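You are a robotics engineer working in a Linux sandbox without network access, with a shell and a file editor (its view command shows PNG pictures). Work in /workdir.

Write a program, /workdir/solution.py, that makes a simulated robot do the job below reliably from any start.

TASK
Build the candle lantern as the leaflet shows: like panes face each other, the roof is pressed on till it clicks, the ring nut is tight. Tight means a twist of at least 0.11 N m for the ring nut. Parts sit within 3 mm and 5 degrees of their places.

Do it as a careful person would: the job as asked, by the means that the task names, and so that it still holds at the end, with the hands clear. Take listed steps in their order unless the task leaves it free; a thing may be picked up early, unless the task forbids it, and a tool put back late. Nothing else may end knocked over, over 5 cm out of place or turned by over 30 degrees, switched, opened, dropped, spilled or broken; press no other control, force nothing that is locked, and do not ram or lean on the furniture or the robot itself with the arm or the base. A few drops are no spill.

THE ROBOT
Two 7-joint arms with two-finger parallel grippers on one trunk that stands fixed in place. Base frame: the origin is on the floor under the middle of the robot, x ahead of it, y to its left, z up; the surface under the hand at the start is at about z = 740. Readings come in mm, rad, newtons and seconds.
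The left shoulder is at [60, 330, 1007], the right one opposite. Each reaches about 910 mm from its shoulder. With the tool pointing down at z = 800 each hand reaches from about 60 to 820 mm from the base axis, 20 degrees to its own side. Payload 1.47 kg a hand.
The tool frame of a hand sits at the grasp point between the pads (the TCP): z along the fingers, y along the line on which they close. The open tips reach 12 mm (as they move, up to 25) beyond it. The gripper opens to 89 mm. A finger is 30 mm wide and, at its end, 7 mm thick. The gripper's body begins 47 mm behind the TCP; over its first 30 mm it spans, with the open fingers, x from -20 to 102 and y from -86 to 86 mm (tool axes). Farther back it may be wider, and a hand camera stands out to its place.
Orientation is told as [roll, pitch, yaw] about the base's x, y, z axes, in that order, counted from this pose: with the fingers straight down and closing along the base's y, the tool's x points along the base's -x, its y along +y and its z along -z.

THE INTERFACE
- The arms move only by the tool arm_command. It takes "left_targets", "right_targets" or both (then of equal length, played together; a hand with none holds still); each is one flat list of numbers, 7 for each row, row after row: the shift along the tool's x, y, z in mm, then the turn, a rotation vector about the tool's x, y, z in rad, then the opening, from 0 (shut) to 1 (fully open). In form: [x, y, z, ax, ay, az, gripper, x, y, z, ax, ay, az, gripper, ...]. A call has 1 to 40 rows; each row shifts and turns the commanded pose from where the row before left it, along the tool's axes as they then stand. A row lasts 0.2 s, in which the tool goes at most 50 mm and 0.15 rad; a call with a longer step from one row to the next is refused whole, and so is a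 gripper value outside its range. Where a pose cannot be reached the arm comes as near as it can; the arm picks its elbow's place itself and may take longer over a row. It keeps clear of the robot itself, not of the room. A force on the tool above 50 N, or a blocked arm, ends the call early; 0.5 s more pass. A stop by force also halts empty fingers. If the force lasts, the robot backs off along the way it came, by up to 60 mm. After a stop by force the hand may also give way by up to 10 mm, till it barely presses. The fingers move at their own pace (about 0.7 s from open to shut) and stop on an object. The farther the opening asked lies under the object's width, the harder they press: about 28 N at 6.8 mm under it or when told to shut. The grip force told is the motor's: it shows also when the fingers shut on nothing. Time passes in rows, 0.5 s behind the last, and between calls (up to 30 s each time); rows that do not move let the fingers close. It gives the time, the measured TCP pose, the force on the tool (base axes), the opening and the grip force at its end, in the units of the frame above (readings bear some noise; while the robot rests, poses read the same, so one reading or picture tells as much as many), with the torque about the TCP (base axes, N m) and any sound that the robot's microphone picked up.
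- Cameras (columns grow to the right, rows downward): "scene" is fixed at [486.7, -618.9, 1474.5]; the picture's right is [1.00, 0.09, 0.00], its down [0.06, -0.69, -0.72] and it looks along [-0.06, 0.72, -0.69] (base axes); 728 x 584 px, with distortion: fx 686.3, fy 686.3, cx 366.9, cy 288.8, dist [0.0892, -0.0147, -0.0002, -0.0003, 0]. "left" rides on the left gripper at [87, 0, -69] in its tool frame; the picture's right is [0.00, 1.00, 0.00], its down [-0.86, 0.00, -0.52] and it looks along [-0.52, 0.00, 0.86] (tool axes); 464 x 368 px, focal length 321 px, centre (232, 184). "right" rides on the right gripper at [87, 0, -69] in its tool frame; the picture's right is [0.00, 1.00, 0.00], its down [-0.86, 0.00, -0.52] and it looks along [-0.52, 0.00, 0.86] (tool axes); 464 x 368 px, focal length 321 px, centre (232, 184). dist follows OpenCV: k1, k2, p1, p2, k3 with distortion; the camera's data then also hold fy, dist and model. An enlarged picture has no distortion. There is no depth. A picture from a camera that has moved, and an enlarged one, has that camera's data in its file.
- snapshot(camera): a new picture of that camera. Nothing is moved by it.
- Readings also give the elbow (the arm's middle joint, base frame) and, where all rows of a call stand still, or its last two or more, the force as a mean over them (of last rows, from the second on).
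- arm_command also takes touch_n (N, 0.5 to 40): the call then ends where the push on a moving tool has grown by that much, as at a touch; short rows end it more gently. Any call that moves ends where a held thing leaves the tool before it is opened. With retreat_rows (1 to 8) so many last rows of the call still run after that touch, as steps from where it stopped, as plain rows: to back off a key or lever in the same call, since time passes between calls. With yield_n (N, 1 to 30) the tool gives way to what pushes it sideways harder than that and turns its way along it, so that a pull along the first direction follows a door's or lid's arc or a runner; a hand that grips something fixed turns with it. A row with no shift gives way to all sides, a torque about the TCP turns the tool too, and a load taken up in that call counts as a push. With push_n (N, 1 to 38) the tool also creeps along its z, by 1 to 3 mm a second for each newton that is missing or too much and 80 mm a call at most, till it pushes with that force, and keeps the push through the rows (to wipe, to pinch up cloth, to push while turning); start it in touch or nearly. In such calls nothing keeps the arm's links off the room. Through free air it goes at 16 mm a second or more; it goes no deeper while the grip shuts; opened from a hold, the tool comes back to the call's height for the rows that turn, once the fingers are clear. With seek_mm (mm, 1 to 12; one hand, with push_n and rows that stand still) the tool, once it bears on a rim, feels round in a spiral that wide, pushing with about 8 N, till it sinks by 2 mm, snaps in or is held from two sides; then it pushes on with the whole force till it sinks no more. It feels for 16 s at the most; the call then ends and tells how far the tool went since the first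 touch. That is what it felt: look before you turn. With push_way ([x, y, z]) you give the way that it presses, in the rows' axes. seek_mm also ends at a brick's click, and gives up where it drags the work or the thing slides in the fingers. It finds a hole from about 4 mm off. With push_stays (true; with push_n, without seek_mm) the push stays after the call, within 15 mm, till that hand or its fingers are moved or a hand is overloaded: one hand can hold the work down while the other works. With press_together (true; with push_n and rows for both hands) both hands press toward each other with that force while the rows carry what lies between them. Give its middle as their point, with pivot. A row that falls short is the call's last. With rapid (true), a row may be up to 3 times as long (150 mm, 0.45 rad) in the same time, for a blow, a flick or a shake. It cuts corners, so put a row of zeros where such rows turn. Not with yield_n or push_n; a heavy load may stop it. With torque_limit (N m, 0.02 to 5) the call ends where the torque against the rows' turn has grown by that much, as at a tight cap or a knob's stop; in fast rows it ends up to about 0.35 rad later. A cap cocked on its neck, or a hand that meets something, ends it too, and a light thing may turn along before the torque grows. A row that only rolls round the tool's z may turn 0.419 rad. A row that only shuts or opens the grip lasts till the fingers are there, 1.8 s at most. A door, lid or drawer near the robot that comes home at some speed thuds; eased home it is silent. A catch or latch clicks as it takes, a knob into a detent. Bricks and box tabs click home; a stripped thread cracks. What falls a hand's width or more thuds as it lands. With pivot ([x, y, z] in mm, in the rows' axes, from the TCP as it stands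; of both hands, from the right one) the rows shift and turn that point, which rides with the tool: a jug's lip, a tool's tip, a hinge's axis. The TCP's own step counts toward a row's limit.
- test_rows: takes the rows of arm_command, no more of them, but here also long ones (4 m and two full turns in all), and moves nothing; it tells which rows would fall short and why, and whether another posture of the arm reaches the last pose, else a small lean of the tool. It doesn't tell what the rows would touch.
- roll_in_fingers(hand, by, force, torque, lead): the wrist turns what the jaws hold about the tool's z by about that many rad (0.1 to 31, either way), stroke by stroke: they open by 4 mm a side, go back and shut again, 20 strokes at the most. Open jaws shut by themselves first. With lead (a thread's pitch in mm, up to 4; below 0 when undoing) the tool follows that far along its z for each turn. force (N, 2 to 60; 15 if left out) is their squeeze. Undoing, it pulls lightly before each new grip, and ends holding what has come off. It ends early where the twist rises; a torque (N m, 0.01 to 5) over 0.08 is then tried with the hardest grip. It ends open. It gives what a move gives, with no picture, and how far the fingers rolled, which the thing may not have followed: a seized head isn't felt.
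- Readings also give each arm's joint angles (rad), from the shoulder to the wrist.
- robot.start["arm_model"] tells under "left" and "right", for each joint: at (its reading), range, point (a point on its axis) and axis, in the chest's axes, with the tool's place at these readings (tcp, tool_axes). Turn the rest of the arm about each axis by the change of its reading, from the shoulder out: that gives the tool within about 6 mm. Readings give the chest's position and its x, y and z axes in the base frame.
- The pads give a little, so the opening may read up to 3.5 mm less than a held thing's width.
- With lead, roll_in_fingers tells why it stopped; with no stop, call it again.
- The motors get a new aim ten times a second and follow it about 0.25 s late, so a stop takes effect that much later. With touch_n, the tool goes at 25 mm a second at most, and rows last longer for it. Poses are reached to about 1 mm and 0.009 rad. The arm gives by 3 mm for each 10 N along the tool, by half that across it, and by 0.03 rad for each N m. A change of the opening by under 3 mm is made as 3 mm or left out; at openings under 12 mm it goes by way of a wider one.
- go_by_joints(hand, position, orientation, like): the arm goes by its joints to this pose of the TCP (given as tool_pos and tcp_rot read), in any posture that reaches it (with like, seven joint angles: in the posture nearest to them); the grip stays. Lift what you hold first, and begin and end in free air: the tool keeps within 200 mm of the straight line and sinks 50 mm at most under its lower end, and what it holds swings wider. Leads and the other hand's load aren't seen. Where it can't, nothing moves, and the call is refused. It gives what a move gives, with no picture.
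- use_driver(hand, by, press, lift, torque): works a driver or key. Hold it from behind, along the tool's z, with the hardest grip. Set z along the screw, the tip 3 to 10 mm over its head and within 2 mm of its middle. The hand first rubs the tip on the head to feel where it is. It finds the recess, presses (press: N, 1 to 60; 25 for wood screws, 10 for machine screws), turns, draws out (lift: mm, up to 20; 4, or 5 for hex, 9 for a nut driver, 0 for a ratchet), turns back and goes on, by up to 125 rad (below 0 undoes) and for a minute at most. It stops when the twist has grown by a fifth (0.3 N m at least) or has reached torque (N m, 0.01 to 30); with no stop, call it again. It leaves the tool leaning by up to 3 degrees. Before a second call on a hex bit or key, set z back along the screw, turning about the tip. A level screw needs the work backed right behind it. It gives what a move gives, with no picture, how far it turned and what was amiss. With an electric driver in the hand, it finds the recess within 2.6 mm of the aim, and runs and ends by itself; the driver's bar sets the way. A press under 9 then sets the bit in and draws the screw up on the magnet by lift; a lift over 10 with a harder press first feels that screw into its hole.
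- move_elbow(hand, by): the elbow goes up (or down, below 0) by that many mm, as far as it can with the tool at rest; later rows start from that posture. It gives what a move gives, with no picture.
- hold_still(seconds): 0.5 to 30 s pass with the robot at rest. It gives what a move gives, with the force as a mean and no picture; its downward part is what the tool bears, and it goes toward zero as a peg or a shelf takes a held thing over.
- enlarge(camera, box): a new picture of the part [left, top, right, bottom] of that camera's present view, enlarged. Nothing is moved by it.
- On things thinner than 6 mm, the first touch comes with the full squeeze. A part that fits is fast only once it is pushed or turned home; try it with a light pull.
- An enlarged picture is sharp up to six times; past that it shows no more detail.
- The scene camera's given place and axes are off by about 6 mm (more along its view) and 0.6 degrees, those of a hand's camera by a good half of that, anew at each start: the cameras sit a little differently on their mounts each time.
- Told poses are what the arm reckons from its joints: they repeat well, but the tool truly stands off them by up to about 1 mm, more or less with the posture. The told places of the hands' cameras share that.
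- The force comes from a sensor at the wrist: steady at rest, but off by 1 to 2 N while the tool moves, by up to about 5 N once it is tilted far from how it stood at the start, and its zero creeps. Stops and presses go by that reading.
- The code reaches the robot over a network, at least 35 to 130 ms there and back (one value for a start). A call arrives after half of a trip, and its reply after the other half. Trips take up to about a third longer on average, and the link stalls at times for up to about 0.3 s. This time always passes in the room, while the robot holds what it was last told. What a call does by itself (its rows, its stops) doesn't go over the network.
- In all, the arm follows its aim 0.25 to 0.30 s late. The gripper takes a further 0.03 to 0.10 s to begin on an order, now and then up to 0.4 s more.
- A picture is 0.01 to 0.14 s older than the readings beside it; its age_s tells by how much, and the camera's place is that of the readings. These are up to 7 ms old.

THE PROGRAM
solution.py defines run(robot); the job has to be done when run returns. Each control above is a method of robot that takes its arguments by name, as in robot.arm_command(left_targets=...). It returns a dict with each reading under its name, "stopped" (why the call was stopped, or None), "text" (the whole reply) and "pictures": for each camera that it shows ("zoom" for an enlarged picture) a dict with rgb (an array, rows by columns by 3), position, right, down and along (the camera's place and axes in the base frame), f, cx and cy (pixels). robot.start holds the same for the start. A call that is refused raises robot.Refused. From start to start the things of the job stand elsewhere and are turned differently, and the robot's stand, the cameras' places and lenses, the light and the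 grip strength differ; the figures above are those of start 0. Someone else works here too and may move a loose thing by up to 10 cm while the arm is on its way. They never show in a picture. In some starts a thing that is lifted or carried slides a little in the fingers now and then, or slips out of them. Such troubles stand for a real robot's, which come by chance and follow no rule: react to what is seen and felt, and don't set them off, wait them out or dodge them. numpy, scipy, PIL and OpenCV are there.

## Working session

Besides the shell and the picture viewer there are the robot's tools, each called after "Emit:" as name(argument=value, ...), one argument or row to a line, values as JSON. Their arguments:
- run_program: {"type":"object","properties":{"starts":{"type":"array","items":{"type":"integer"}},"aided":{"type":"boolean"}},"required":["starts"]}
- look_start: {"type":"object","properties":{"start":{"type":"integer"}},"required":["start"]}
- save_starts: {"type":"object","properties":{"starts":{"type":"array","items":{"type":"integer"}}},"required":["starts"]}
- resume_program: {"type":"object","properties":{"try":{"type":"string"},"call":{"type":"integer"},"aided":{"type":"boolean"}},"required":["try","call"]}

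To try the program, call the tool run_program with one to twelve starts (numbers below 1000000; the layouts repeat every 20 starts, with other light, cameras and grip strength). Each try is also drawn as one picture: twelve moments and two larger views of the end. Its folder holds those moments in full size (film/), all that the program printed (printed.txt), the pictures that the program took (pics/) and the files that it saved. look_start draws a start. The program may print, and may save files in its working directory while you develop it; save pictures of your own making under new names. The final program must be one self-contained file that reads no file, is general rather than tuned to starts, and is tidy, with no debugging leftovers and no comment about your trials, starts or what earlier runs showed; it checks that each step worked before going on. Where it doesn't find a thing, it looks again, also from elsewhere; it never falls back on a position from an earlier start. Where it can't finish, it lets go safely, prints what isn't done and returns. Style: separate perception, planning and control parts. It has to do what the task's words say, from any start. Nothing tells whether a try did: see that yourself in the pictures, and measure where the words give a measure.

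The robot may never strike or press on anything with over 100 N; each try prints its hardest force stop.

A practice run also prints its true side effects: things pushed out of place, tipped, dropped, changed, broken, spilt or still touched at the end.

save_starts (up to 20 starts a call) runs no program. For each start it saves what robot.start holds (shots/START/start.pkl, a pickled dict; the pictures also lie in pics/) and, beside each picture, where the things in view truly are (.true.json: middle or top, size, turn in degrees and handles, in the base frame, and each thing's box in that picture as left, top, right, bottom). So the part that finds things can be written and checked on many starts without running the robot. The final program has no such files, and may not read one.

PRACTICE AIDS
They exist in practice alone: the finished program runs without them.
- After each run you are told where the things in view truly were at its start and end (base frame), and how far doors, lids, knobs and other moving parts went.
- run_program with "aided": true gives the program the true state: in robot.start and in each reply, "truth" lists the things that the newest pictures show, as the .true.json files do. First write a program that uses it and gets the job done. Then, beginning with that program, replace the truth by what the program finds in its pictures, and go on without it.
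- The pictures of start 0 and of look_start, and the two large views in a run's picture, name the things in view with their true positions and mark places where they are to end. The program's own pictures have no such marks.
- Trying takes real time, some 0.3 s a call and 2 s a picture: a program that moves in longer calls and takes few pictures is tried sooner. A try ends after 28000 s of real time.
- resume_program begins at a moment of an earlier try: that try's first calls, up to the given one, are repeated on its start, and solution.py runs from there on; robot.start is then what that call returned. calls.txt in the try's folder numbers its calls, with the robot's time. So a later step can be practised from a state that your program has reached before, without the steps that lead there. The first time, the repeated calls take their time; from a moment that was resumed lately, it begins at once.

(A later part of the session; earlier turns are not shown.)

Emit:
run_program(
  starts=[0,1,2,3,4,5,6,7,8,10,13,16],
  aided=true,
)

```text
start 0: the program ran to its end; ended at 358 s after 241 calls; force stops 0; side effects: none; picture: runs/043_start0/film.png
truly, at the start (base frame, mm): lantern frame middle [506.0, 11.0, 794.0], turned 123.0 degrees; votive cup middle [387.0, 96.0, 754.0], turned -173.0 degrees; votive candle middle [357.0, 21.0, 767.0], turned 155.0 degrees; orange glass pane middle [474.0, 288.0, 792.0], turned 0.0 degrees; green glass pane middle [474.0, 184.0, 792.0], turned 0.0 degrees; orange glass pane middle [474.0, 236.0, 792.0], turned 0.0 degrees; green glass pane middle [474.0, 132.0, 792.0], turned 0.0 degrees; copper cowl middle [334.0, -99.0, 746.0], turned 159.0 degrees; lantern roof middle [455.0, -146.0, 778.0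], turned 173.0 degrees; ring nut middle [303.0, -190.0, 748.0], turned -139.0 degrees; leaflet middle [771.0, -38.0, 873.0], turned -73.0 degrees
truly, at the end (base frame, mm): lantern frame middle [506.0, 11.0, 794.0], turned 123.0 degrees; votive cup middle [387.0, 96.0, 754.0], turned -173.0 degrees; votive candle middle [357.0, 21.0, 767.0], turned 155.0 degrees; orange glass pane middle [547.0, 159.0, 780.0], turned 172.0 degrees; green glass pane middle [474.0, 184.0, 792.0], turned 0.0 degrees; orange glass pane middle [481.0, 50.0, 798.0], turned 33.0 degrees; green glass pane middle [474.0, 132.0, 792.0], turned 0.0 degrees; copper cowl middle [334.0, -99.0, 746.0], turned 159.0 degrees; lantern roof middle [455.0, -146.0, 778.0], turned 173.0 degrees; ring nut middle [303.0, -190.0, 748.0], turned -139.0 degrees
[61] Looking again, as test drop.
[96] Looking again, as the orange pane is not seen where it was.
[131] Looking again, as the orange pane is not seen where it was.
[166] Looking again, as the orange pane is not seen where it was.
[201] Looking again, as the orange pane is not seen where it was.
[236] STOP the orange pane is not seen where it was
[241] panes in: 1

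start 1: the program ran to its end; ended at 835 s after 503 calls; force stops 0; side effects: none; picture: runs/043_start1/film.png
truly, at the start (base frame, mm): lantern frame middle [435.0, -139.0, 794.0], turned 112.0 degrees; votive cup middle [336.0, 177.0, 754.0], turned -31.0 degrees; votive candle middle [321.0, 78.0, 767.0], turned -43.0 degrees; orange glass pane middle [424.0, 188.0, 792.0], turned 0.0 degrees; green glass pane middle [424.0, 84.0, 792.0], turned 0.0 degrees; orange glass pane middle [424.0, 136.0, 792.0], turned 0.0 degrees; green glass pane middle [424.0, 32.0, 792.0], turned 0.0 degrees; copper cowl middle [292.0, -8.0, 746.0], turned 16.0 degrees; lantern roof middle [280.0, -227.0, 778.0], turned 4.0 degrees; ring nut middle [445.0, -314.0, 748.0], turned -160.0 degrees; leaflet middle [673.0, -64.0, 873.0], turned -96.0 degrees
truly, at the end (base frame, mm): lantern frame middle [435.0, -139.0, 794.0], turned 112.0 degrees; votive cup middle [336.0, 177.0, 754.0], turned -31.0 degrees; votive candle middle [321.0, 78.0, 767.0], turned -43.0 degrees; orange glass pane middle [419.0, -97.0, 798.0], turned 22.0 degrees; green glass pane middle [393.0, -156.0, 798.0], turned -68.0 degrees; orange glass pane middle [453.0, -182.0, 798.0], turned -158.0 degrees; green glass pane middle [478.0, -123.0, 798.0], turned -68.0 degrees; copper cowl middle [292.0, -8.0, 746.0], turned 16.0 degrees; lantern roof middle [280.0, -228.0, 778.0], turned 5.0 degrees; ring nut middle [445.0, -314.0, 748.0], turned -160.0 degrees
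[60] Looking again, as test drop.
[149] Looking again, as the fingers closed to 73.2 mm, not on the orange pane.
[152] Looking again, as the part slipped out of the fingers.
[244] Looking again, as the part slipped out of the fingers.
[324] Looking again, as test drop.
[432] Looking again, as the part slipped out of the fingers.
[433] Looking again, as the part slipped out of the fingers.
[503] panes in: 4

start 2: the program ran to its end; ended at 527 s after 354 calls; force stops 0; side effects: none; picture: runs/043_start2/film.png
truly, at the start (base frame, mm): lantern frame middle [617.0, 29.0, 794.0], turned -112.0 degrees; votive cup middle [522.0, 407.0, 754.0], turned 24.0 degrees; votive candle middle [332.0, 17.0, 767.0], turned -139.0 degrees; orange glass pane middle [524.0, 338.0, 792.0], turned 0.0 degrees; green glass pane middle [524.0, 234.0, 792.0], turned 0.0 degrees; orange glass pane middle [524.0, 286.0, 792.0], turned 0.0 degrees; green glass pane middle [524.0, 182.0, 792.0], turned 0.0 degrees; copper cowl middle [495.0, 66.0, 746.0], turned 170.0 degrees; lantern roof middle [483.0, -179.0, 778.0], turned -61.0 degrees; ring nut middle [417.0, 91.0, 748.0], turned 53.0 degrees
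truly, at the end (base frame, mm): lantern frame middle [617.0, 29.0, 794.0], turned -112.0 degrees; votive cup middle [522.0, 407.0, 754.0], turned 24.0 degrees; votive candle middle [332.0, 17.0, 767.0], turned -139.0 degrees; orange glass pane middle [580.0, 184.0, 778.0], turned -6.0 degrees; green glass pane middle [523.0, 236.0, 793.0], turned 0.0 degrees; orange glass pane middle [574.0, 45.0, 798.0], turned -112.0 degrees; green glass pane middle [523.0, 183.0, 793.0], turned 0.0 degrees; copper cowl middle [495.0, 66.0, 746.0], turned 170.0 degrees; lantern roof middle [483.0, -179.0, 778.0], turned -61.0 degrees; ring nut middle [417.0, 91.0, 748.0], turned 53.0 degrees
[42] Looking again, as test drop.
[84] Looking again, as the part slipped out of the fingers.
[144] Looking again, as the fingers met something on their way to the orange pane.
[185] Looking again, as the fingers met something on their way to the orange pane.
[226] Looking again, as the fingers met something on their way to the orange pane.
[267] Looking again, as the fingers met something on their way to the orange pane.
[308] Looking again, as the fingers met something on their way to the orange pane.
[349] STOP the fingers met something on their way to the orange pane
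[354] panes in: 1

start 3: the program ran to its end; ended at 407 s after 276 calls; force stops 0; side effects: none; picture: runs/043_start3/film.png
truly, at the start (base frame, mm): lantern frame middle [574.0, -33.0, 794.0], turned 168.0 degrees; votive cup middle [610.0, 170.0, 754.0], turned 102.0 degrees; votive candle middle [395.0, -165.0, 767.0], turned -73.0 degrees; orange glass pane middle [524.0, 238.0, 792.0], turned 0.0 degrees; green glass pane middle [524.0, 134.0, 792.0], turned 0.0 degrees; orange glass pane middle [524.0, 186.0, 792.0], turned 0.0 degrees; green glass pane middle [524.0, 82.0, 792.0], turned 0.0 degrees; copper cowl middle [487.0, -214.0, 746.0], turned 100.0 degrees; lantern roof middle [404.0, -10.0, 778.0], turned 112.0 degrees; ring nut middle [498.0, -322.0, 748.0], turned -113.0 degrees
truly, at the end (base frame, mm): lantern frame middle [578.0, -31.0, 794.0], turned 167.0 degrees; votive cup middle [610.0, 170.0, 754.0], turned 102.0 degrees; votive candle middle [395.0, -165.0, 767.0], turned -73.0 degrees; orange glass pane middle [534.0, -21.0, 798.0], turned 77.0 degrees; green glass pane middle [524.0, 134.0, 792.0], turned 0.0 degrees; orange glass pane middle [645.0, 60.0, 741.0], turned 164.0 degrees; green glass pane middle [524.0, 82.0, 792.0], turned 0.0 degrees; copper cowl middle [487.0, -214.0, 746.0], turned 100.0 degrees; lantern roof middle [404.0, -10.0, 778.0], turned 112.0 degrees; ring nut middle [498.0, -322.0, 748.0], turned -113.0 degrees
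[61] Looking again, as test drop.
[102] Looking again, as the fingers met something on their way to the orange pane.
[144] Looking again, as the fingers met something on their way to the orange pane.
[186] Looking again, as the fingers met something on their way to the orange pane.
[228] Looking again, as the fingers met something on their way to the orange pane.
[270] STOP the fingers met something on their way to the orange pane
[276] panes in: 1

start 4: the program ran to its end; ended at 581 s after 373 calls; force stops 0; side effects: none; picture: runs/043_start4/film.png
truly, at the start (base frame, mm): lantern frame middle [455.0, 30.0, 794.0], turned 66.0 degrees; votive cup middle [530.0, -114.0, 754.0], turned -38.0 degrees; votive candle middle [295.0, 150.0, 767.0], turned 75.0 degrees; orange glass pane middle [474.0, 288.0, 792.0], turned 0.0 degrees; green glass pane middle [474.0, 184.0, 792.0], turned 0.0 degrees; orange glass pane middle [474.0, 236.0, 792.0], turned 0.0 degrees; green glass pane middle [474.0, 132.0, 792.0], turned 0.0 degrees; copper cowl middle [433.0, -282.0, 746.0], turned -3.0 degrees; lantern roof middle [349.0, -155.0, 778.0], turned 70.0 degrees; ring nut middle [331.0, 19.0, 748.0], turned -32.0 degrees
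truly, at the end (base frame, mm): lantern frame middle [454.0, 30.0, 794.0], turned 66.0 degrees; votive cup middle [530.0, -114.0, 754.0], turned -38.0 degrees; votive candle middle [295.0, 150.0, 767.0], turned 75.0 degrees; orange glass pane middle [496.0, 11.0, 798.0], turned -114.0 degrees; green glass pane middle [454.0, 41.0, 798.0], turned -5.0 degrees; orange glass pane middle [411.0, 49.0, 798.0], turned 66.0 degrees; green glass pane middle [435.0, -12.0, 798.0], turned -24.0 degrees; copper cowl middle [433.0, -282.0, 746.0], turned -3.0 degrees; lantern roof middle [349.0, -155.0, 778.0], turned 70.0 degrees; ring nut middle [331.0, 19.0, 748.0], turned -32.0 degrees
[61] Looking again, as test drop.
[113] Looking again, as test drop.
[173] Looking again, as the fingers met something on their way to the green pane.
[212] Looking again, as the green pane is not seen where it was.
[251] Looking again, as the green pane is not seen where it was.
[290] Looking again, as the green pane is not seen where it was.
[329] Looking again, as the green pane is not seen where it was.
[368] STOP the green pane is not seen where it was
[373] panes in: 3

start 5: the program ran to its end; ended at 577 s after 367 calls; force stops 0; side effects: none; picture: runs/043_start5/film.png
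truly, at the start (base frame, mm): lantern frame middle [362.0, 71.0, 794.0], turned -99.0 degrees; votive cup middle [564.0, 456.0, 754.0], turned -9.0 degrees; votive candle middle [576.0, 268.0, 767.0], turned 41.0 degrees; orange glass pane middle [474.0, 338.0, 792.0], turned 0.0 degrees; green glass pane middle [474.0, 234.0, 792.0], turned 0.0 degrees; orange glass pane middle [474.0, 286.0, 792.0], turned 0.0 degrees; green glass pane middle [474.0, 182.0, 792.0], turned 0.0 degrees; copper cowl middle [453.0, -72.0, 746.0], turned 117.0 degrees; lantern roof middle [323.0, -94.0, 778.0], turned -13.0 degrees; ring nut middle [588.0, 90.0, 748.0], turned -139.0 degrees
truly, at the end (base frame, mm): lantern frame middle [361.0, 71.0, 794.0], turned -99.0 degrees; votive cup middle [564.0, 456.0, 754.0], turned -9.0 degrees; votive candle middle [576.0, 268.0, 767.0], turned 41.0 degrees; orange glass pane middle [369.0, 116.0, 798.0], turned 171.0 degrees; green glass pane middle [316.0, 79.0, 798.0], turned 81.0 degrees; orange glass pane middle [354.0, 26.0, 798.0], turned -9.0 degrees; green glass pane middle [407.0, 64.0, 798.0], turned -99.0 degrees; copper cowl middle [452.0, -72.0, 746.0], turned 117.0 degrees; lantern roof middle [323.0, -94.0, 778.0], turned -13.0 degrees; ring nut middle [588.0, 90.0, 748.0], turned -139.0 degrees
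[61] Looking again, as test drop.
[105] Looking again, as the fingers closed to 72.0 mm, not on the orange pane.
[151] Looking again, as the fingers closed to 72.8 mm, not on the orange pane.
[252] Looking again, as test drop.
[367] panes in: 4

start 6: the program ran to its end; ended at 392 s after 278 calls; force stops 0; side effects: none; picture: runs/043_start6/film.png
truly, at the start (base frame, mm): lantern frame middle [443.0, -34.0, 794.0], turned 170.0 degrees; votive cup middle [339.0, 108.0, 754.0], turned -108.0 degrees; votive candle middle [391.0, 295.0, 767.0], turned -77.0 degrees; orange glass pane middle [424.0, 238.0, 792.0], turned 0.0 degrees; green glass pane middle [424.0, 134.0, 792.0], turned 0.0 degrees; orange glass pane middle [424.0, 186.0, 792.0], turned 0.0 degrees; green glass pane middle [424.0, 82.0, 792.0], turned 0.0 degrees; copper cowl middle [368.0, -379.0, 746.0], turned -91.0 degrees; lantern roof middle [462.0, -247.0, 778.0], turned 12.0 degrees; ring nut middle [237.0, 160.0, 748.0], turned 178.0 degrees; leaflet middle [730.0, 1.0, 873.0], turned -102.0 degrees
truly, at the end (base frame, mm): lantern frame middle [443.0, -34.0, 794.0], turned 170.0 degrees; votive cup middle [339.0, 108.0, 754.0], turned -108.0 degrees; votive candle middle [391.0, 295.0, 767.0], turned -77.0 degrees; orange glass pane middle [546.0, 328.0, 741.0], turned -170.0 degrees; green glass pane middle [424.0, 134.0, 792.0], turned 0.0 degrees; orange glass pane middle [423.0, 184.0, 793.0], turned 0.0 degrees; green glass pane middle [424.0, 82.0, 792.0], turned 0.0 degrees; copper cowl middle [368.0, -379.0, 746.0], turned -91.0 degrees; lantern roof middle [462.0, -247.0, 778.0], turned 12.0 degrees; ring nut middle [237.0, 160.0,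 748.0], turned 178.0 degrees
[42] Looking again, as test drop.
[86] Looking again, as the fingers closed to 72.8 mm, not on the orange pane.
[134] Looking again, as the part slipped out of the fingers.
[179] Looking again, as the part slipped out of the fingers.
[224] Looking again, as the fingers closed to 72.8 mm, not on the orange pane.
[272] STOP the part slipped out of the fingers
[278] panes in: 0

start 7: the program ran to its end; ended at 472 s after 304 calls; force stops 3, the hardest at 50 N; side effects: none; picture: runs/043_start7/film.png
truly, at the start (base frame, mm): lantern frame middle [531.0, 140.0, 794.0], turned 72.0 degrees; votive cup middle [395.0, 56.0, 754.0], turned -175.0 degrees; votive candle middle [306.0, 332.0, 767.0], turned -41.0 degrees; orange glass pane middle [474.0, 388.0, 792.0], turned 0.0 degrees; green glass pane middle [474.0, 284.0, 792.0], turned 0.0 degrees; orange glass pane middle [474.0, 336.0, 792.0], turned 0.0 degrees; green glass pane middle [474.0, 232.0, 792.0], turned 0.0 degrees; copper cowl middle [396.0, 157.0, 746.0], turned 71.0 degrees; lantern roof middle [512.0, -51.0, 778.0], turned 2.0 degrees; ring nut middle [302.0, -39.0, 748.0], turned 95.0 degrees; leaflet middle [757.0, 65.0, 873.0], turned -96.0 degrees
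truly, at the end (base frame, mm): lantern frame middle [531.0, 140.0, 794.0], turned 72.0 degrees; votive cup middle [395.0, 56.0, 754.0], turned -175.0 degrees; votive candle middle [306.0, 332.0, 767.0], turned -41.0 degrees; orange glass pane middle [629.0, 241.0, 741.0], turned 168.0 degrees; green glass pane middle [474.0, 287.0, 793.0], turned 0.0 degrees; orange glass pane middle [487.0, 153.0, 798.0], turned -108.0 degrees; green glass pane middle [474.0, 232.0, 792.0], turned 0.0 degrees; copper cowl middle [396.0, 157.0, 746.0], turned 71.0 degrees; lantern roof middle [512.0, -51.0, 778.0], turned 2.0 degrees; ring nut middle [302.0, -39.0, 748.0], turned 95.0 degrees
[42] Looking again, as test drop.
[100] Looking again, as the left hand was stopped on its way (stopped in row 2 (left hand): the force on the tool passed its limit at 50 N (the readings are from after the stop); the commanded pose is now the measured one).
[139] Looking again, as the fingers met something on their way to the orange pane.
[178] Looking again, as the fingers met something on their way to the orange pane.
[220] Looking again, as the fingers closed to 72.4 mm, not on the orange pane.
[260] Looking again, as the left hand was stopped on its way (stopped in row 2 (left hand): the force on the tool passed its limit at 50 N (the readings are from after the stop); the commanded pose is now the measured one).
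[298] STOP the left hand was stopped on its way (stopped in row 2 (left hand): the force on the tool passed its limit at 50 N (the readings are from after the stop); the commanded pose is now the measured one)
[304] panes in: 1

start 8: the program ran to its end; ended at 298 s after 196 calls; force stops 0; side effects: none; picture: runs/043_start8/film.png
truly, at the start (base frame, mm): lantern frame middle [542.0, 101.0, 794.0], turned -91.0 degrees; votive cup middle [407.0, 363.0, 754.0], turned 128.0 degrees; votive candle middle [415.0, 237.0, 767.0], turned -164.0 degrees; orange glass pane middle [524.0, 388.0, 792.0], turned 0.0 degrees; green glass pane middle [524.0, 284.0, 792.0], turned 0.0 degrees; orange glass pane middle [524.0, 336.0, 792.0], turned 0.0 degrees; green glass pane middle [524.0, 232.0, 792.0], turned 0.0 degrees; copper cowl middle [376.0, 105.0, 746.0], turned -73.0 degrees; lantern roof middle [607.0, -67.0, 778.0], turned 60.0 degrees; ring nut middle [413.0, -41.0, 748.0], turned -61.0 degrees; leaflet middle [807.0, 30.0, 873.0], turned -91.0 degrees
truly, at the end (base frame, mm): lantern frame middle [542.0, 101.0, 794.0], turned -91.0 degrees; votive cup middle [407.0, 363.0, 754.0], turned 128.0 degrees; votive candle middle [415.0, 237.0, 767.0], turned -164.0 degrees; orange glass pane middle [588.0, 101.0, 798.0], turned -91.0 degrees; green glass pane middle [541.0, 55.0, 798.0], turned 179.0 degrees; orange glass pane middle [496.0, 101.0, 798.0], turned -91.0 degrees; green glass pane middle [543.0, 147.0, 798.0], turned -1.0 degrees; copper cowl middle [376.0, 105.0, 746.0], turned -73.0 degrees; lantern roof middle [607.0, -67.0, 778.0], turned 60.0 degrees; ring nut middle [413.0, -41.0, 748.0], turned -61.0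 degrees
[41] Looking again, as test drop.
[134] Looking again, as the part slipped out of the fingers.
[196] panes in: 4

start 10: the program ran to its end; ended at 496 s after 334 calls; force stops 0; side effects: none; picture: runs/043_start10/film.png
truly, at the start (base frame, mm): lantern frame middle [335.0, -62.0, 794.0], turned -166.0 degrees; votive cup middle [321.0, -280.0, 754.0], turned -64.0 degrees; votive candle middle [440.0, -49.0, 767.0], turned -164.0 degrees; orange glass pane middle [424.0, 238.0, 792.0], turned 0.0 degrees; green glass pane middle [424.0, 134.0, 792.0], turned 0.0 degrees; orange glass pane middle [424.0, 186.0, 792.0], turned 0.0 degrees; green glass pane middle [424.0, 82.0, 792.0], turned 0.0 degrees; copper cowl middle [350.0, -181.0, 746.0], turned -81.0 degrees; lantern roof middle [570.0, -222.0, 778.0], turned -87.0 degrees; ring nut middle [470.0, -283.0, 748.0], turned 120.0 degrees
truly, at the end (base frame, mm): lantern frame middle [335.0, -62.0, 794.0], turned -166.0 degrees; votive cup middle [321.0, -280.0, 754.0], turned -64.0 degrees; votive candle middle [440.0, -49.0, 767.0], turned -164.0 degrees; orange glass pane middle [560.0, -40.0, 786.0], turned -38.0 degrees; green glass pane middle [424.0, 134.0, 792.0], turned 0.0 degrees; orange glass pane middle [324.0, -18.0, 798.0], turned 14.0 degrees; green glass pane middle [424.0, 82.0, 792.0], turned 0.0 degrees; copper cowl middle [350.0, -181.0, 746.0], turned -81.0 degrees; lantern roof middle [570.0, -222.0, 778.0], turned -87.0 degrees; ring nut middle [470.0, -283.0, 748.0], turned 120.0 degrees
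[42] Looking again, as test drop.
[144] Looking again, as the orange pane is not seen where it was.
[181] Looking again, as the orange pane is not seen where it was.
[218] Looking again, as the orange pane is not seen where it was.
[255] Looking again, as the orange pane is not seen where it was.
[292] Looking again, as the orange pane is not seen where it was.
[329] STOP the orange pane is not seen where it was
[334] panes in: 1

start 13: the program ran to its end; ended at 510 s after 336 calls; force stops 0; side effects: none; picture: runs/043_start13/film.png
truly, at the start (base frame, mm): lantern frame middle [545.0, -22.0, 794.0], turned -85.0 degrees; votive cup middle [361.0, 21.0, 754.0], turned 113.0 degrees; votive candle middle [340.0, 261.0, 767.0], turned -110.0 degrees; orange glass pane middle [524.0, 238.0, 792.0], turned 0.0 degrees; green glass pane middle [524.0, 134.0, 792.0], turned 0.0 degrees; orange glass pane middle [524.0, 186.0, 792.0], turned 0.0 degrees; green glass pane middle [524.0, 82.0, 792.0], turned 0.0 degrees; copper cowl middle [421.0, -163.0, 746.0], turned 112.0 degrees; lantern roof middle [583.0, -248.0, 778.0], turned 100.0 degrees; ring nut middle [443.0, -289.0, 748.0], turned 12.0 degrees; leaflet middle [808.0, -51.0, 873.0], turned -99.0 degrees
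truly, at the end (base frame, mm): lantern frame middle [545.0, -23.0, 794.0], turned -84.0 degrees; votive cup middle [361.0, 21.0, 754.0], turned 113.0 degrees; votive candle middle [340.0, 261.0, 767.0], turned -110.0 degrees; orange glass pane middle [435.0, 65.0, 756.0], turned -155.0 degrees; green glass pane middle [524.0, 132.0, 793.0], turned 0.0 degrees; orange glass pane middle [500.0, -28.0, 798.0], turned 96.0 degrees; green glass pane middle [524.0, 82.0, 792.0], turned 0.0 degrees; copper cowl middle [421.0, -163.0, 746.0], turned 112.0 degrees; lantern roof middle [583.0, -248.0, 778.0], turned 100.0 degrees; ring nut middle [443.0, -289.0, 748.0], turned 12.0 degrees
[42] Looking again, as test drop.
[105] Looking again, as the fingers closed to 72.0 mm, not on the orange pane.
[151] Looking again, as the fingers closed to 72.0 mm, not on the orange pane.
[197] Looking again, as the fingers closed to 72.8 mm, not on the orange pane.
[243] Looking again, as the fingers closed to 72.0 mm, not on the orange pane.
[285] Looking again, as the fingers met something on their way to the orange pane.
[330] STOP the fingers closed to 72.0 mm, not on the orange pane
[336] panes in: 1

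start 16: the program ran to its end; ended at 455 s after 286 calls; force stops 0; side effects: none; picture: runs/043_start16/film.png
truly, at the start (base frame, mm): lantern frame middle [553.0, -12.0, 794.0], turned -70.0 degrees; votive cup middle [406.0, -162.0, 754.0], turned 113.0 degrees; votive candle middle [394.0, 139.0, 767.0], turned -56.0 degrees; orange glass pane middle [474.0, 238.0, 792.0], turned 0.0 degrees; green glass pane middle [474.0, 134.0, 792.0], turned 0.0 degrees; orange glass pane middle [474.0, 186.0, 792.0], turned 0.0 degrees; green glass pane middle [474.0, 82.0, 792.0], turned 0.0 degrees; copper cowl middle [358.0, 50.0, 746.0], turned 21.0 degrees; lantern roof middle [559.0, -230.0, 778.0], turned 108.0 degrees; ring nut middle [313.0, -261.0, 748.0], turned -34.0 degrees; leaflet middle [756.0, -138.0, 873.0], turned -89.0 degrees
truly, at the end (base frame, mm): votive cup middle [406.0, -162.0, 754.0], turned 113.0 degrees; green glass pane middle [474.0, 134.0, 792.0], turned 0.0 degrees; orange glass pane middle [619.0, 219.0, 741.0], turned -108.0 degrees; green glass pane middle [474.0, 82.0, 792.0], turned 0.0 degrees; lantern roof middle [559.0, -230.0, 778.0], turned 108.0 degrees; ring nut middle [313.0, -261.0, 748.0], turned -34.0 degrees; leaflet middle [756.0, -138.0, 873.0], turned -89.0 degrees
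[61] Looking again, as test drop.
[102] Looking again, as the part slipped out of the fingers.
[144] Looking again, as the fingers closed to 72.8 mm, not on the orange pane.
[191] Looking again, as the part slipped out of the fingers.
[236] Looking again, as the fingers closed to 72.8 mm, not on the orange pane.
[280] STOP the fingers closed to 69.3 mm, not on the orange pane
[283] ['File "solution.py", line 1511, in relax', 'File "solution.py", line 1451, in play', 'File "solution.py", line 1457, in heed'] <run_path>.Setback: the part slipped out of the fingers
```

```bash
cd /workdir && cat dev/lg.py | head -20; python3 dev/lg.py 043_start6 76 136 | cut -c1-210 | grep -v "snapshot\|go_by_joints\|test_rows" | head -60
```

```text
import sys,re
# lg.py run [from [to]] : compact log
t=open(f'runs/{sys.argv[1]}/log.txt').read().split('\n'); a=int(sys.argv[2]) if len(sys.argv)>2 else 0; b=int(sys.argv[3]) if len(sys.argv)>3 else 9999
only=len(sys.argv)>4; n=0
for l in t:
    m=re.match(r'(\d+) ',l)
    if m: n=int(m.group(1))
    if not a<=n<=b or l.startswith(("left","right","chest","heard")): continue
    if m and re.search(r' (enlarge|snapshot) |every row is in',l): continue
    if m and only and 'STOP' not in l and 'heard' not in l: continue
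    l=l.replace('arm_command','').replace('np.float64','').replace('np.int64','').replace("; the commanded pose is now the measured one","").replace('measure_','').replace('      # ','# ')
    l=re.sub(r"'stopped in row[^}]*",'',l); l=re.sub(r' +',' ',l).replace(', ',' ').replace('-0.0 ','0 ').replace('0.0 ','0 ')
    print(l[:230])
# PLAN orange pane left>right wound 1.7/0.8 room 53/60
# TAKE orange pane None tilt 90 w81 lean 1
80 102.4 Lx3 [559.3 348.2 835.2] [0.018 -0.002 1.73] F[-0.3 0 -0.3] T[0.01 -0.04 0.0] w88.3/0.1 q[-0.2 0.2 -0.1 -1.4]
# fit thing orange q0.99 n264 d[-0.08 0.29 -1.11] r[-0. -0. 0.18] at[553.63 377.56 740.39] yaw9.3
# fit thing orange q0.99 n264 d[ 0.88 -0.06 -1.11] r[-0. -0. 0.18] at[553.62 377.56 740.39] yaw9.3
82 103.5 Lx2 [559.8 348.5 803.4] [0.019 0.001 1.731] F[-0.2 0.1 -0.2] T[0 -0.01 0.01] w88.3/0.1 q[-0.2 0.1 -0.1 -1.4]
83 106.1 {'touch_n': 5.0} Lx10 [559.2 347.8 753.9] [0.019 0.001 1.731] F[0.2 0 -0.1] T[0 0.03 0.01] w88.3/0.1 q[-0.2 0.1 -0.1 -1.4]
84 107.8 {'touch_n': 3.0} Lx12 [559.2 348.0 752.8] [0.01 0.002 1.731] F[-1.0 -0.2 1.0] T[0.03 -0.08 0.01] w88.3/0.3 q[-0.2 0.1 -0.1 -1.4] STOP stopped in row 6 (left hand): touch
85 108.8 Lx2 [559.2 348.0 754.9] [0.012 0.002 1.731] F[0 0 -0.5] T[0 0 0.0] w88.3/0.2 q[-0.2 0.1 -0.1 -1.4]
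86 110.2 Lx2 [561.6 348.3 760.0] [0.01 0.002 1.73] F[0 0.4 7.9] T[-0.01 0.15 -0.01] w72.8/3.3 q[-0.2 0.1 -0.1 -1.4]
# PRINT Looking again as the fingers closed to 72.8 mm not on the orange pane.
87 111.1 Lx2 [561.6 348.3 759.9] [0.01 0.002 1.73] F[0 0.3 7.9] T[0 0.15 0.0] w72.8/3.1 q[-0.2 0.1 -0.1 -1.4]
88 112.1 Rx2 [339.8 -460.6 1019.9] [0 0.25 -0.698] F[0.1 0.1 -0.1] T[0 0.02 0.0] w88.8/0.1 q[-0.1 -0.3 0 -2.8]
89 113.1 Lx2 [561.3 348.4 760.8] [0.007 0.002 1.73] F[1.3 0.2 2.9] T[0.02 -0.02 0.0] w72.0/1.3 q[-0.2 0.1 -0.1 -1.4]
90 114.1 Lx2 [560 348.0 760.9] [0.009 0.002 1.731] F[0.1 0.7 2.4] T[0.05 -0.13 0.01] w72.0/0.5 q[-0.2 0.1 -0.1 -1.4]
91 115.1 Lx2 [559.7 347.9 761.3] [0.013 0.002 1.73] F[0.4 0.1 0.5] T[0.01 -0.05 0.0] w71.5/0.9 q[-0.2 0.1 -0.1 -1.4]
92 116.3 Lx2 [559.7 347.9 761.2] [0.013 0.002 1.73] F[-0.1 0.2 -0.4] T[-0.04 -0.01 0.01] w86.8/0 q[-0.2 0.1 -0.1 -1.4]
93 117.7 Lx4 [560.4 348.3 811.9] [0.011 0.002 1.731] F[0 -0.2 -0.6] T[0.02 0 0.0] w86.8/0 q[-0.2 0.2 -0.1 -1.4]
94 119.1 Lx4 [559.4 349.0 880.6] [0.011 0.002 1.731] F[-0.1 0.2 -0.4] T[-0.02 -0.01 0.0] w86.8/0.1 q[-0.2 0.2 0 -1.4]
97 125.0 Lx2 [369.6 330.1 1120.2] [0 0.262 0.218] F[-0.1 0.4 -0.1] T[-0.04 0 0.02] w13.7/0 q[0.4 -0.4 0 -2.8]
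100 128.1 Lx2 [370 129.7 1119.9] [0.002 0.258 0.002] F[-0.3 0.3 -0.2] T[-0.02 -0.02 0.01] w88.8/0 q[0.9 -0.3 0.1 -2.6]
104 133.3 Rx2 [370 -329.8 1120.1] [-0.002 0.258 -0.222] F[0.1 0.2 -0.1] T[-0.01 0.02 0.0] w13.7/0 q[0.4 -0.4 0 -2.8]
107 135.7 Rx2 [371.0 -131.9 1120.4] [0.005 0.258 0.002] F[0.1 0.2 -0.1] T[-0.03 0.04 0.01] w88.3/0.1 q[0.8 -0.3 0.1 -2.6]
# fit lantern_in_place dark q0.96 n305 d[-0.03 0.62 1.12] r[-0. -0. 0.23] at[442.02 -33.12 741.12] yaw80.2
# fit fit_stray_pane orange q0.98 n60 d[ 1.06 1.26 -1.49] r[-1.89 4.04 -1.32] at[565.16 284.84 743.14] yaw-171.1
# fit fit_stray_pane orange q0.73 n56 d[ 3.13 -2.8 -2.68] r[-0.39 14.96 0.77] at[604.73 335.5 731.89] yaw-79.5
# fit fit_stray_pane orange q0.98 n60 d[ 0.98 1.22 -1.67] r[-1.8 4.47 -0.69] at[550.83 376.74 741.93] yaw8.8
# fit fit_stray_pane orange q0.73 n56 d[ 2.96 -2.89 -2.61] r[-0.29 15.33 1.29] at[515.28 318. 751.02] yaw100.4
# fit fit_stray_pane orange q0.98 n60 d[ 1.18 1.57 -1.92] r[-2.75 3.84 -1.51] at[550.56 376.66 742.51] yaw-171.1
# fit fit_stray_pane orange q0.75 n56 d[ 3.12 -2.74 -2.81] r[-1.17 14.75 0.74] at[604.37 335.33 732.49] yaw100.6
# fit fit_stray_pane orange q0.98 n60 d[ 1.08 1.59 -1.85] r[-2.27 3.94 -1.18] at[565.16 284.85 743.1 ] yaw-171.1
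# fit fit_stray_pane orange q0.73 n56 d[ 3. -2.61 -2.67] r[-0.57 14.98 0.95] at[604.56 335.38 732.21] yaw-79.5
# fit lantern_in_place dark q0.96 n747 d[0.11 0.54 0.63] r[-0. -0. 0.35] at[442.16 -33.2 740.63] yaw80.4
# fit fit_stray_pane orange q0.98 n194 d[ 1.57 1.53 -2.2 ] r[-1.22 4.39 -0.48] at[565.68 285.03 741.94] yaw9.3
# fit fit_stray_pane orange q0.53 n181 d[ 1.46 7.08 -3.05] r[-0.06 15.02 2.28] at[513.54 326.78 750.44] yaw-78.4
# fit fit_stray_pane orange q0.99 n194 d[ 1.59 0.8 -1.93] r[-1.09 3.95 -0.17] at[565.69 285.02 741.87] yaw-170.7
# fit fit_stray_pane orange q0.53 n181 d[ 2.48 7.09 -4.49] r[ 0.19 14.45 2.47] at[603.64 346.79 730.17] yaw-78.5
# fit fit_stray_pane orange q0.99 n194 d[ 1.6 1.23 -2.31] r[-1.09 4.86 -0.22] at[565.63 285.02 741.97] yaw9.3
# fit fit_stray_pane orange q0.53 n181 d[ 1.75 7.04 -3.66] r[-0.25 15.39 2.23] at[513.71 327.31 749.98] yaw-78.7
# fit fit_stray_pane orange q0.98 n194 d[ 1.61 1.42 -2.58] r[-1.54 4.42 -0.8 ] at[565.67 285.01 741.88] yaw9.3
# fit fit_stray_pane orange q0.54 n181 d[ 1.22 6.88 -2.97] r[-0.66 15.13 1.88] at[513.25 326.77 751. ] yaw-78.5
# SURVEY [442. -34. 794.] True True [('roof' 462 -245 768) ('cowl' 368 -378 746) ('nut_' 236 160 748) ('green pane' 423 83 792) ('green pane' 423 135 792) ('orange pane' 423 187 792) ('orange pane?_' 558 331 74
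# ===== orange pane cpu 23
# PLAN orange pane left>right wound 4.9/0.8 room 23/60
# TAKE orange pane None tilt 90 w81 lean 1
128 172.1 Lx3 [563.0 314.6 835.4] [-0.025 0.004 -1.41] F[-0.4 0.1 -0.1] T[-0.02 -0.05 0.0] w88.8/0 q[0.3 -0.3 0.1 1.7]
# fit thing orange q0.94 n263 d[-0.01 0.55 -1.41] r[ 0. 0. -0.08] at[567.04 284.35 740.46] yaw-170.8
# fit thing orange q0.94 n263 d[-1.29 0.88 -1.42] r[ 0. 0. -0.08] at[567.04 284.35 740.46] yaw-170.8
130 173.2 Lx2 [563.5 313.6 804.0] [-0.026 0.003 -1.41] F[-0.2 0.3 -0.1] T[-0.04 -0.03 0.0] w88.8/0.1 q[0.3 -0.3 0.1 1.7]
131 175.7 {'touch_n': 5.0} Lx10 [562.5 313.8 754.4] [-0.026 0.004 -1.412] F[-0.1 -0.4 0.0] T[0.06 0 0.01] w88.8/0.1 q[0.3 -0.2 0.2 1.6]
132 177.1 {'touch_n': 3.0} Lx12 [562.9 314.3 753.5] [-0.023 0.004 -1.41] F[-0.9 0.2 0.7] T[-0.01 -0.08 0.0] w88.8/0.1 q[0.3 -0.2 0.2 1.6] STOP stopped in row 4 (left hand): touch
133 178.1 Lx2 [563.2 314.3 755.5] [-0.024 0.003 -1.412] F[-0.3 0.3 -0.2] T[-0.04 -0.05 0.01] w88.8/0.1 q[0.3 -0.2 0.2 1.6]
134 179.7 Lx2 [564.1 314.7 760.2] [-0.023 0.002 -1.408] F[0.5 0.2 1.5] T[-0.04 0.01 0.0] w71.5/0.3 q[0.3 -0.2 0.2 1.6] STOP stopped in row 2 (left hand): the held thing left the tool
# PRINT Looking again as the part slipped out of the fingers.
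135 180.7 Lx2 [563.7 314.6 760.0] [-0.023 0.002 -1.408] F[0.2 0.3 1.8] T[-0.03 -0.02 0.0] w72.0/0.3 q[0.3 -0.2 0.2 1.6]
136 181.7 Rx2 [340 -460 1020.0] [0 0.249 -0.698] F[-0.3 -0.1 0.0] T[0.02 -0.03 -0.01] w88.3/0.1 q[-0.1 -0.3 0 -2.8]
```

```bash
cd /workdir && for f in $(grep -l "DROPPED .* pane" runs/*/log.txt); do r=${f%/log.txt}; echo "== $r $(grep -c 'PRINT Looking' $f)"; grep -A2 "'touch_n': 3.0" $f | grep -B2 -E "w(7[0-9]|8[0-2])\.[0-9]/" | sed 's/arm_command//; s/ q\[.*//; s/T\[[^]]*\]//' | cut -c1-130 | head -6; done 2>/dev/null | head -70
```

```text
== runs/033_start14 7
92 108.6  {'touch_n': 3.0} Lx12 [467.9, -74.6, 757.1] [-0.004, -0.002, 0.086] F[0.4, -0.1, 0.8]  w76.0/0.3
93 109.6   Lx2 [468.2, -74.2, 760.0] [-0.004, -0.002, 0.086] F[0.3, -0.3, 0.1]  w76.0/0.2
94 110.9   Lx2 [468.7, -74.8, 761.2] [-0.004, -0.002, 0.086] F[0.6, 1.2, 2.9]  w60.5/27.9
--
158 197.3  {'touch_n': 3.0} Rx13 [463.6, -57.7, 757.2] [0.0, 0.0, -1.485] F[0.4, 0.3, 0.7]  w75.6/0.1
159 198.2   Rx2 [463.3, -57.7, 760.1] [0.0, 0.0, -1.485] F[0.3, 0.2, 0.0]  w75.6/0.0
== runs/033_start5 4
174 251.7  {'touch_n': 3.0} Lx13 [472.8, 59.9, 754.1] [-0.002, -0.168, -3.072] F[-0.6, 0.6, 1.1]  w88.8/0.5
175 252.8   Lx2 [472.6, 59.6, 756.2] [-0.003, -0.168, -3.072] F[-0.4, 0.2, 0.2]  w88.8/0.1
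176 254.6   Lx2 [473.2, 59.4, 757.7] [0.0, -0.165, -3.074] F[-0.7, -1.3, 2.6]  w80.4/27.9
--
209 307.9  {'touch_n': 3.0} Lx12 [467.5, 50.1, 751.8] [-0.003, 0.0, 2.43] F[-0.3, 0.2, 0.6]  w88.8/0.0
210 308.9   Lx2 [467.5, 51.0, 754.1] [-0.003, 0.0, 2.43] F[-0.3, 0.3, 0.3]  w88.8/0.1
```

```bash
cd /workdir && for f in runs/043_*/log.txt; do r=${f%/log.txt}; echo "== $r"; grep -E -A12 "TAKE .* w81" $f | grep -E "TAKE|touch_n': 3|w(6[0-9]|7[0-9]|8[0-2])\.[0-9]/" | awk '/TAKE/{printf "\n%s %s %s ", $7,$9,$10; n=0; next} n<2{n++; print}' | sed 's/arm_command//; s/ q\[.*//; s/T\[[^]]*\]//; s/{.touch_n.: 3.0}/feel/' | tr -s ' ' | awk 'BEGIN{RS="";FS="\n"}{print $1 " || " $2}' | sed -E 's/\[[-0-9.]+, [-0-9.]+, ([0-9.]{5})\]/z\1/g' | cut -c1-200; done | head -70
```

```text
== runs/043_start0
== runs/043_start1
35 lean 1 101 148.9 feel Lx12 z805.0 [0.019, 0.0, 1.58] F[-0.2, -0.3, 0.3] w88.7/0.1 || 103 151.5 Lx2 z807.6 [0.017, -0.002, 1.58] F[-0.2, -0.1, 1.0] w80.9/22.5
90 lean 1 147 226.8 feel Rx13 z752.8 [-0.012, 0.007, -2.384] F[0.1, -0.1, 0.8] w88.7/0.0 || 149 229.9 Rx2 z759.0 [-0.03, 0.005, -2.382] F[1.0, -5.5, 14.4] w73.2/15.3
89 lean 1 195 304.9 feel Rx13 z752.5 [-0.01, 0.002, -2.384] F[-0.4, -0.1, 1.0] w88.7/0.4 || 197 307.8 Rx2 z755.9 [-0.007, 0.002, -2.384] F[-1.5, -2.6, 7.7] w80.3/27.8
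90 lean 1 242 384.0 feel Lx13 z752.7 z1.539 F[-0.5, 0.4, 1.1] w88.3/0.0 || 244 387.0 Lx2 z760.3 z1.541 F[0.1, 0.8, 4.5] w72.8/2.9
90 lean 0 287 461.3 feel Lx12 z752.1 z1.548 F[0.0, -0.3, 0.4] w88.7/0.0 || 289 464.3 Lx2 z755.7 z1.548 F[-1.3, 0.2, 3.4] w80.9/27.7
75 lean 8 384 628.9 feel Lx12 z771.2 [-0.145, 0.0, -2.007] F[0.5, -0.9, 0.5] w88.7/0.2 || 386 631.5 Lx2 z774.9 [-0.15, 0.0, -2.007] F[-2.8, 1.4, 3.6] w80.9/22.3
90 lean 1 430 707.9 feel Rx13 z752.6 [0.014, 0.003, -2.019] F[0.1, 0.1, 0.4] w88.7/0.3 || 432 711.5 Rx2 z759.0 [0.031, 0.008, -2.023] F[-0.9, 0.7, 4.4] w73.2/2.4
90 lean 0 476 783.2 feel Rx12 z752.5 [0.003, 0.0, -2.026] F[0.2, -0.8, 1.8] w88.7/0.5 || 478 785.6 Rx2 z755.8 [0.0, 0.002, -2.026] F[0.3, 0.3, 4.2] w80.3/23.2
== runs/043_start10
0 lean 0 103 144.1 feel Lx12 z814.8 z1.683 F[0.0, 0.0, 1.0] w88.8/0.4 || 105 146.9 Lx2 z817.8 z1.683 F[0.0, 0.1, 0.1] w80.4/27.9
== runs/043_start13
89 lean 26 103 141.6 feel Lx17 z772.1 z2.161 F[0.4, -0.5, 1.6] w88.8/0.1 || 105 144.2 Lx2 z774.9 z2.163 F[1.5, -1.9, 2.5] w72.0/0.5
89 lean 26 149 211.5 feel Lx17 z772.2 [-0.386, 0.228, 2.11] F[1.0, -0.2, 1.4] w88.8/0.0 || 151 213.7 Lx2 z775.1 [-0.384, 0.228, 2.11] F[-0.7, -0.7, 2.7] w72.0/0.8
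89 lean 26 195 284.9 feel Lx17 z772.7 z2.074 F[0.5, -0.5, 1.6] w88.4/0.4 || 197 287.1 Lx2 z775.4 z2.074 F[0.0, -1.6, 2.0] w72.8/0.0
89 lean 26 241 359.1 feel Lx18 z773.2 z2.028 F[1.1, -0.8, 1.2] w88.8/0.0 || 243 361.3 Lx2 z775.5 z2.028 F[0.1, -1.3, 1.7] w72.0/0.8
90 lean 27  || 89 lean 26 328 497.7 feel Lx18 z773.8 z1.986 F[1.3, -0.9, 0.9] w88.8/0.0
== runs/043_start16
90 lean 1 100 149.2 feel Lx13 z752.9 z2.812 F[-1.2, -0.2, 0.8] w88.7/0.7 || 102 152.9 Lx2 z760.1 z2.814 F[-1.1, -0.1, 1.3] w71.9/0.2
90 lean 1 142 223.5 feel Lx13 z753.6 z2.813 F[-1.2, -0.9, 1.5] w88.4/0.0 || 144 226.8 Lx2 z759.2 z2.811 F[-0.9, -0.7, 5.2] w72.8/1.5
90 lean 1 189 300.4 feel Lx13 z752.8 z2.819 F[-0.7, -0.6, 0.9] w88.7/0.5 || 191 304.3 Lx2 z759.4 [0.019, 0.004, 2.82] F[-0.5, 0.5, 1.8] w72.5/0.2
90 lean 1 234 372.2 feel Lx13 z753.4 [0.024, 0.0, 2.82] F[-1.2, -0.2, 0.5] w88.7/0.1 || 236 374.6 Lx2 z759.1 [0.026, 0.004, 2.82] F[-0.5, 1.5, 5.4] w72.8/2.8
90 lean 1 278 447.1 feel Lx12 z753.2 z2.825 F[-1.2, -0.4, 1.4] w88.7/0.2 || 280 450.4 Lx2 z761.1 z2.831 F[-1.3, 2.1, 8.7] w69.3/3.2
== runs/043_start2
22 lean 14  || 22 lean 14 
== runs/043_start3
89 lean 14  || 90 lean 14 
== runs/043_start4
87 lean 11  || 55 lean 7 
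== runs/043_start5
89 lean 15 103 150.3 feel Rx13 z763.7 z1.114 F[0.3, -0.2, 2.7] w89.3/0.1 || 105 153.8 Rx2 z767.5 z1.114 F[1.6, -1.1, 4.4] w72.0/1.4
86 lean 11 149 222.9 feel Rx12 z761.2 [-0.175, 0.058, -2.032] F[-0.5, 0.1, 1.8] w88.8/0.1 || 151 225.4 Rx2 z765.9 [-0.176, 0.063, -2.033] F[1.4, -0.6, 4.4] w72.8/2.6
87 lean 11 196 292.7 feel Rx13 z761.2 [-0.178, 0.045, -2.063] F[0.2, 0.3, 1.2] w88.8/0.1 || 198 295.6 Rx2 z764.0 [-0.178, 0.046, -2.063] F[0.3, 0.0, 1.0] w80.4/27.1
89 lean 0 294 448.0 feel Lx12 z777.6 z1.447 F[-1.2, 0.3, 1.5] w88.8/0.4 || 296 450.5 Lx2 z781.2 z1.449 F[-1.4, 0.3, 3.6] w80.4/22.4
89 lean 1 340 527.0 feel Lx13 z752.1 z0.653 F[-0.8, 0.2, 0.7] w88.8/0.0 || 342 529.9 Lx2 z755.5 z0.651 F[-1.2, 0.4, 3.3] w80.9/27.5
== runs/043_start6
90 lean 1 84 107.8 feel Lx12 z752.8 z1.731 F[-1.0, -0.2, 1.0] w88.3/0.3 || 86 110.2 Lx2 z760.0 [0.01, 0.002, 1.73] F[0.0, 0.4, 7.9] w72.8/3.3
90 lean 1 132 177.1 feel Lx12 z753.5 [-0.023, 0.004, -1.41] F[-0.9, 0.2, 0.7] w88.8/0.1 || 134 179.7 Lx2 z760.2 [-0.023, 0.002, -1.408] F[0.5, 0.2, 1.5] w71.5/0.3
89 lean 2 177 244.6 feel Lx13 z753.4 z1.728 F[-1.1, -0.2, 1.2] w88.3/0.3 || 179 247.9 Lx2 z761.3 z1.729 F[0.5, 0.0, 1.0] w71.5/0.3
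90 lean 1 222 311.6 feel Lx13 z753.1 z1.735 F[-0.8, -0.2, 0.7] w88.8/0.1 || 224 314.0 Lx2 z760.2 z1.735 F[1.1, -0.4, 6.1] w72.8/2.9
89 lean 1 270 380.6 feel Lx13 z753.4 z1.745 F[-1.4, 0.1, 0.5] w88.8/0.4 || 272 383.5 Lx2 z760.3 z1.747 F[-0.9, -0.3, 0.9] w72.0/0.4
== runs/043_start7
89 lean 15  || 90 lean 1 
89 lean 14  || 89 lean 14 
== runs/043_start8
71 lean 19 102 151.1 feel Lx13 z757.2 z1.585 F[-0.4, -0.3, 1.0] w88.9/0.4 || 104 154.0 Lx2 z760.0 z1.581 F[1.7, 0.2, 2.6] w80.9/27.8
```

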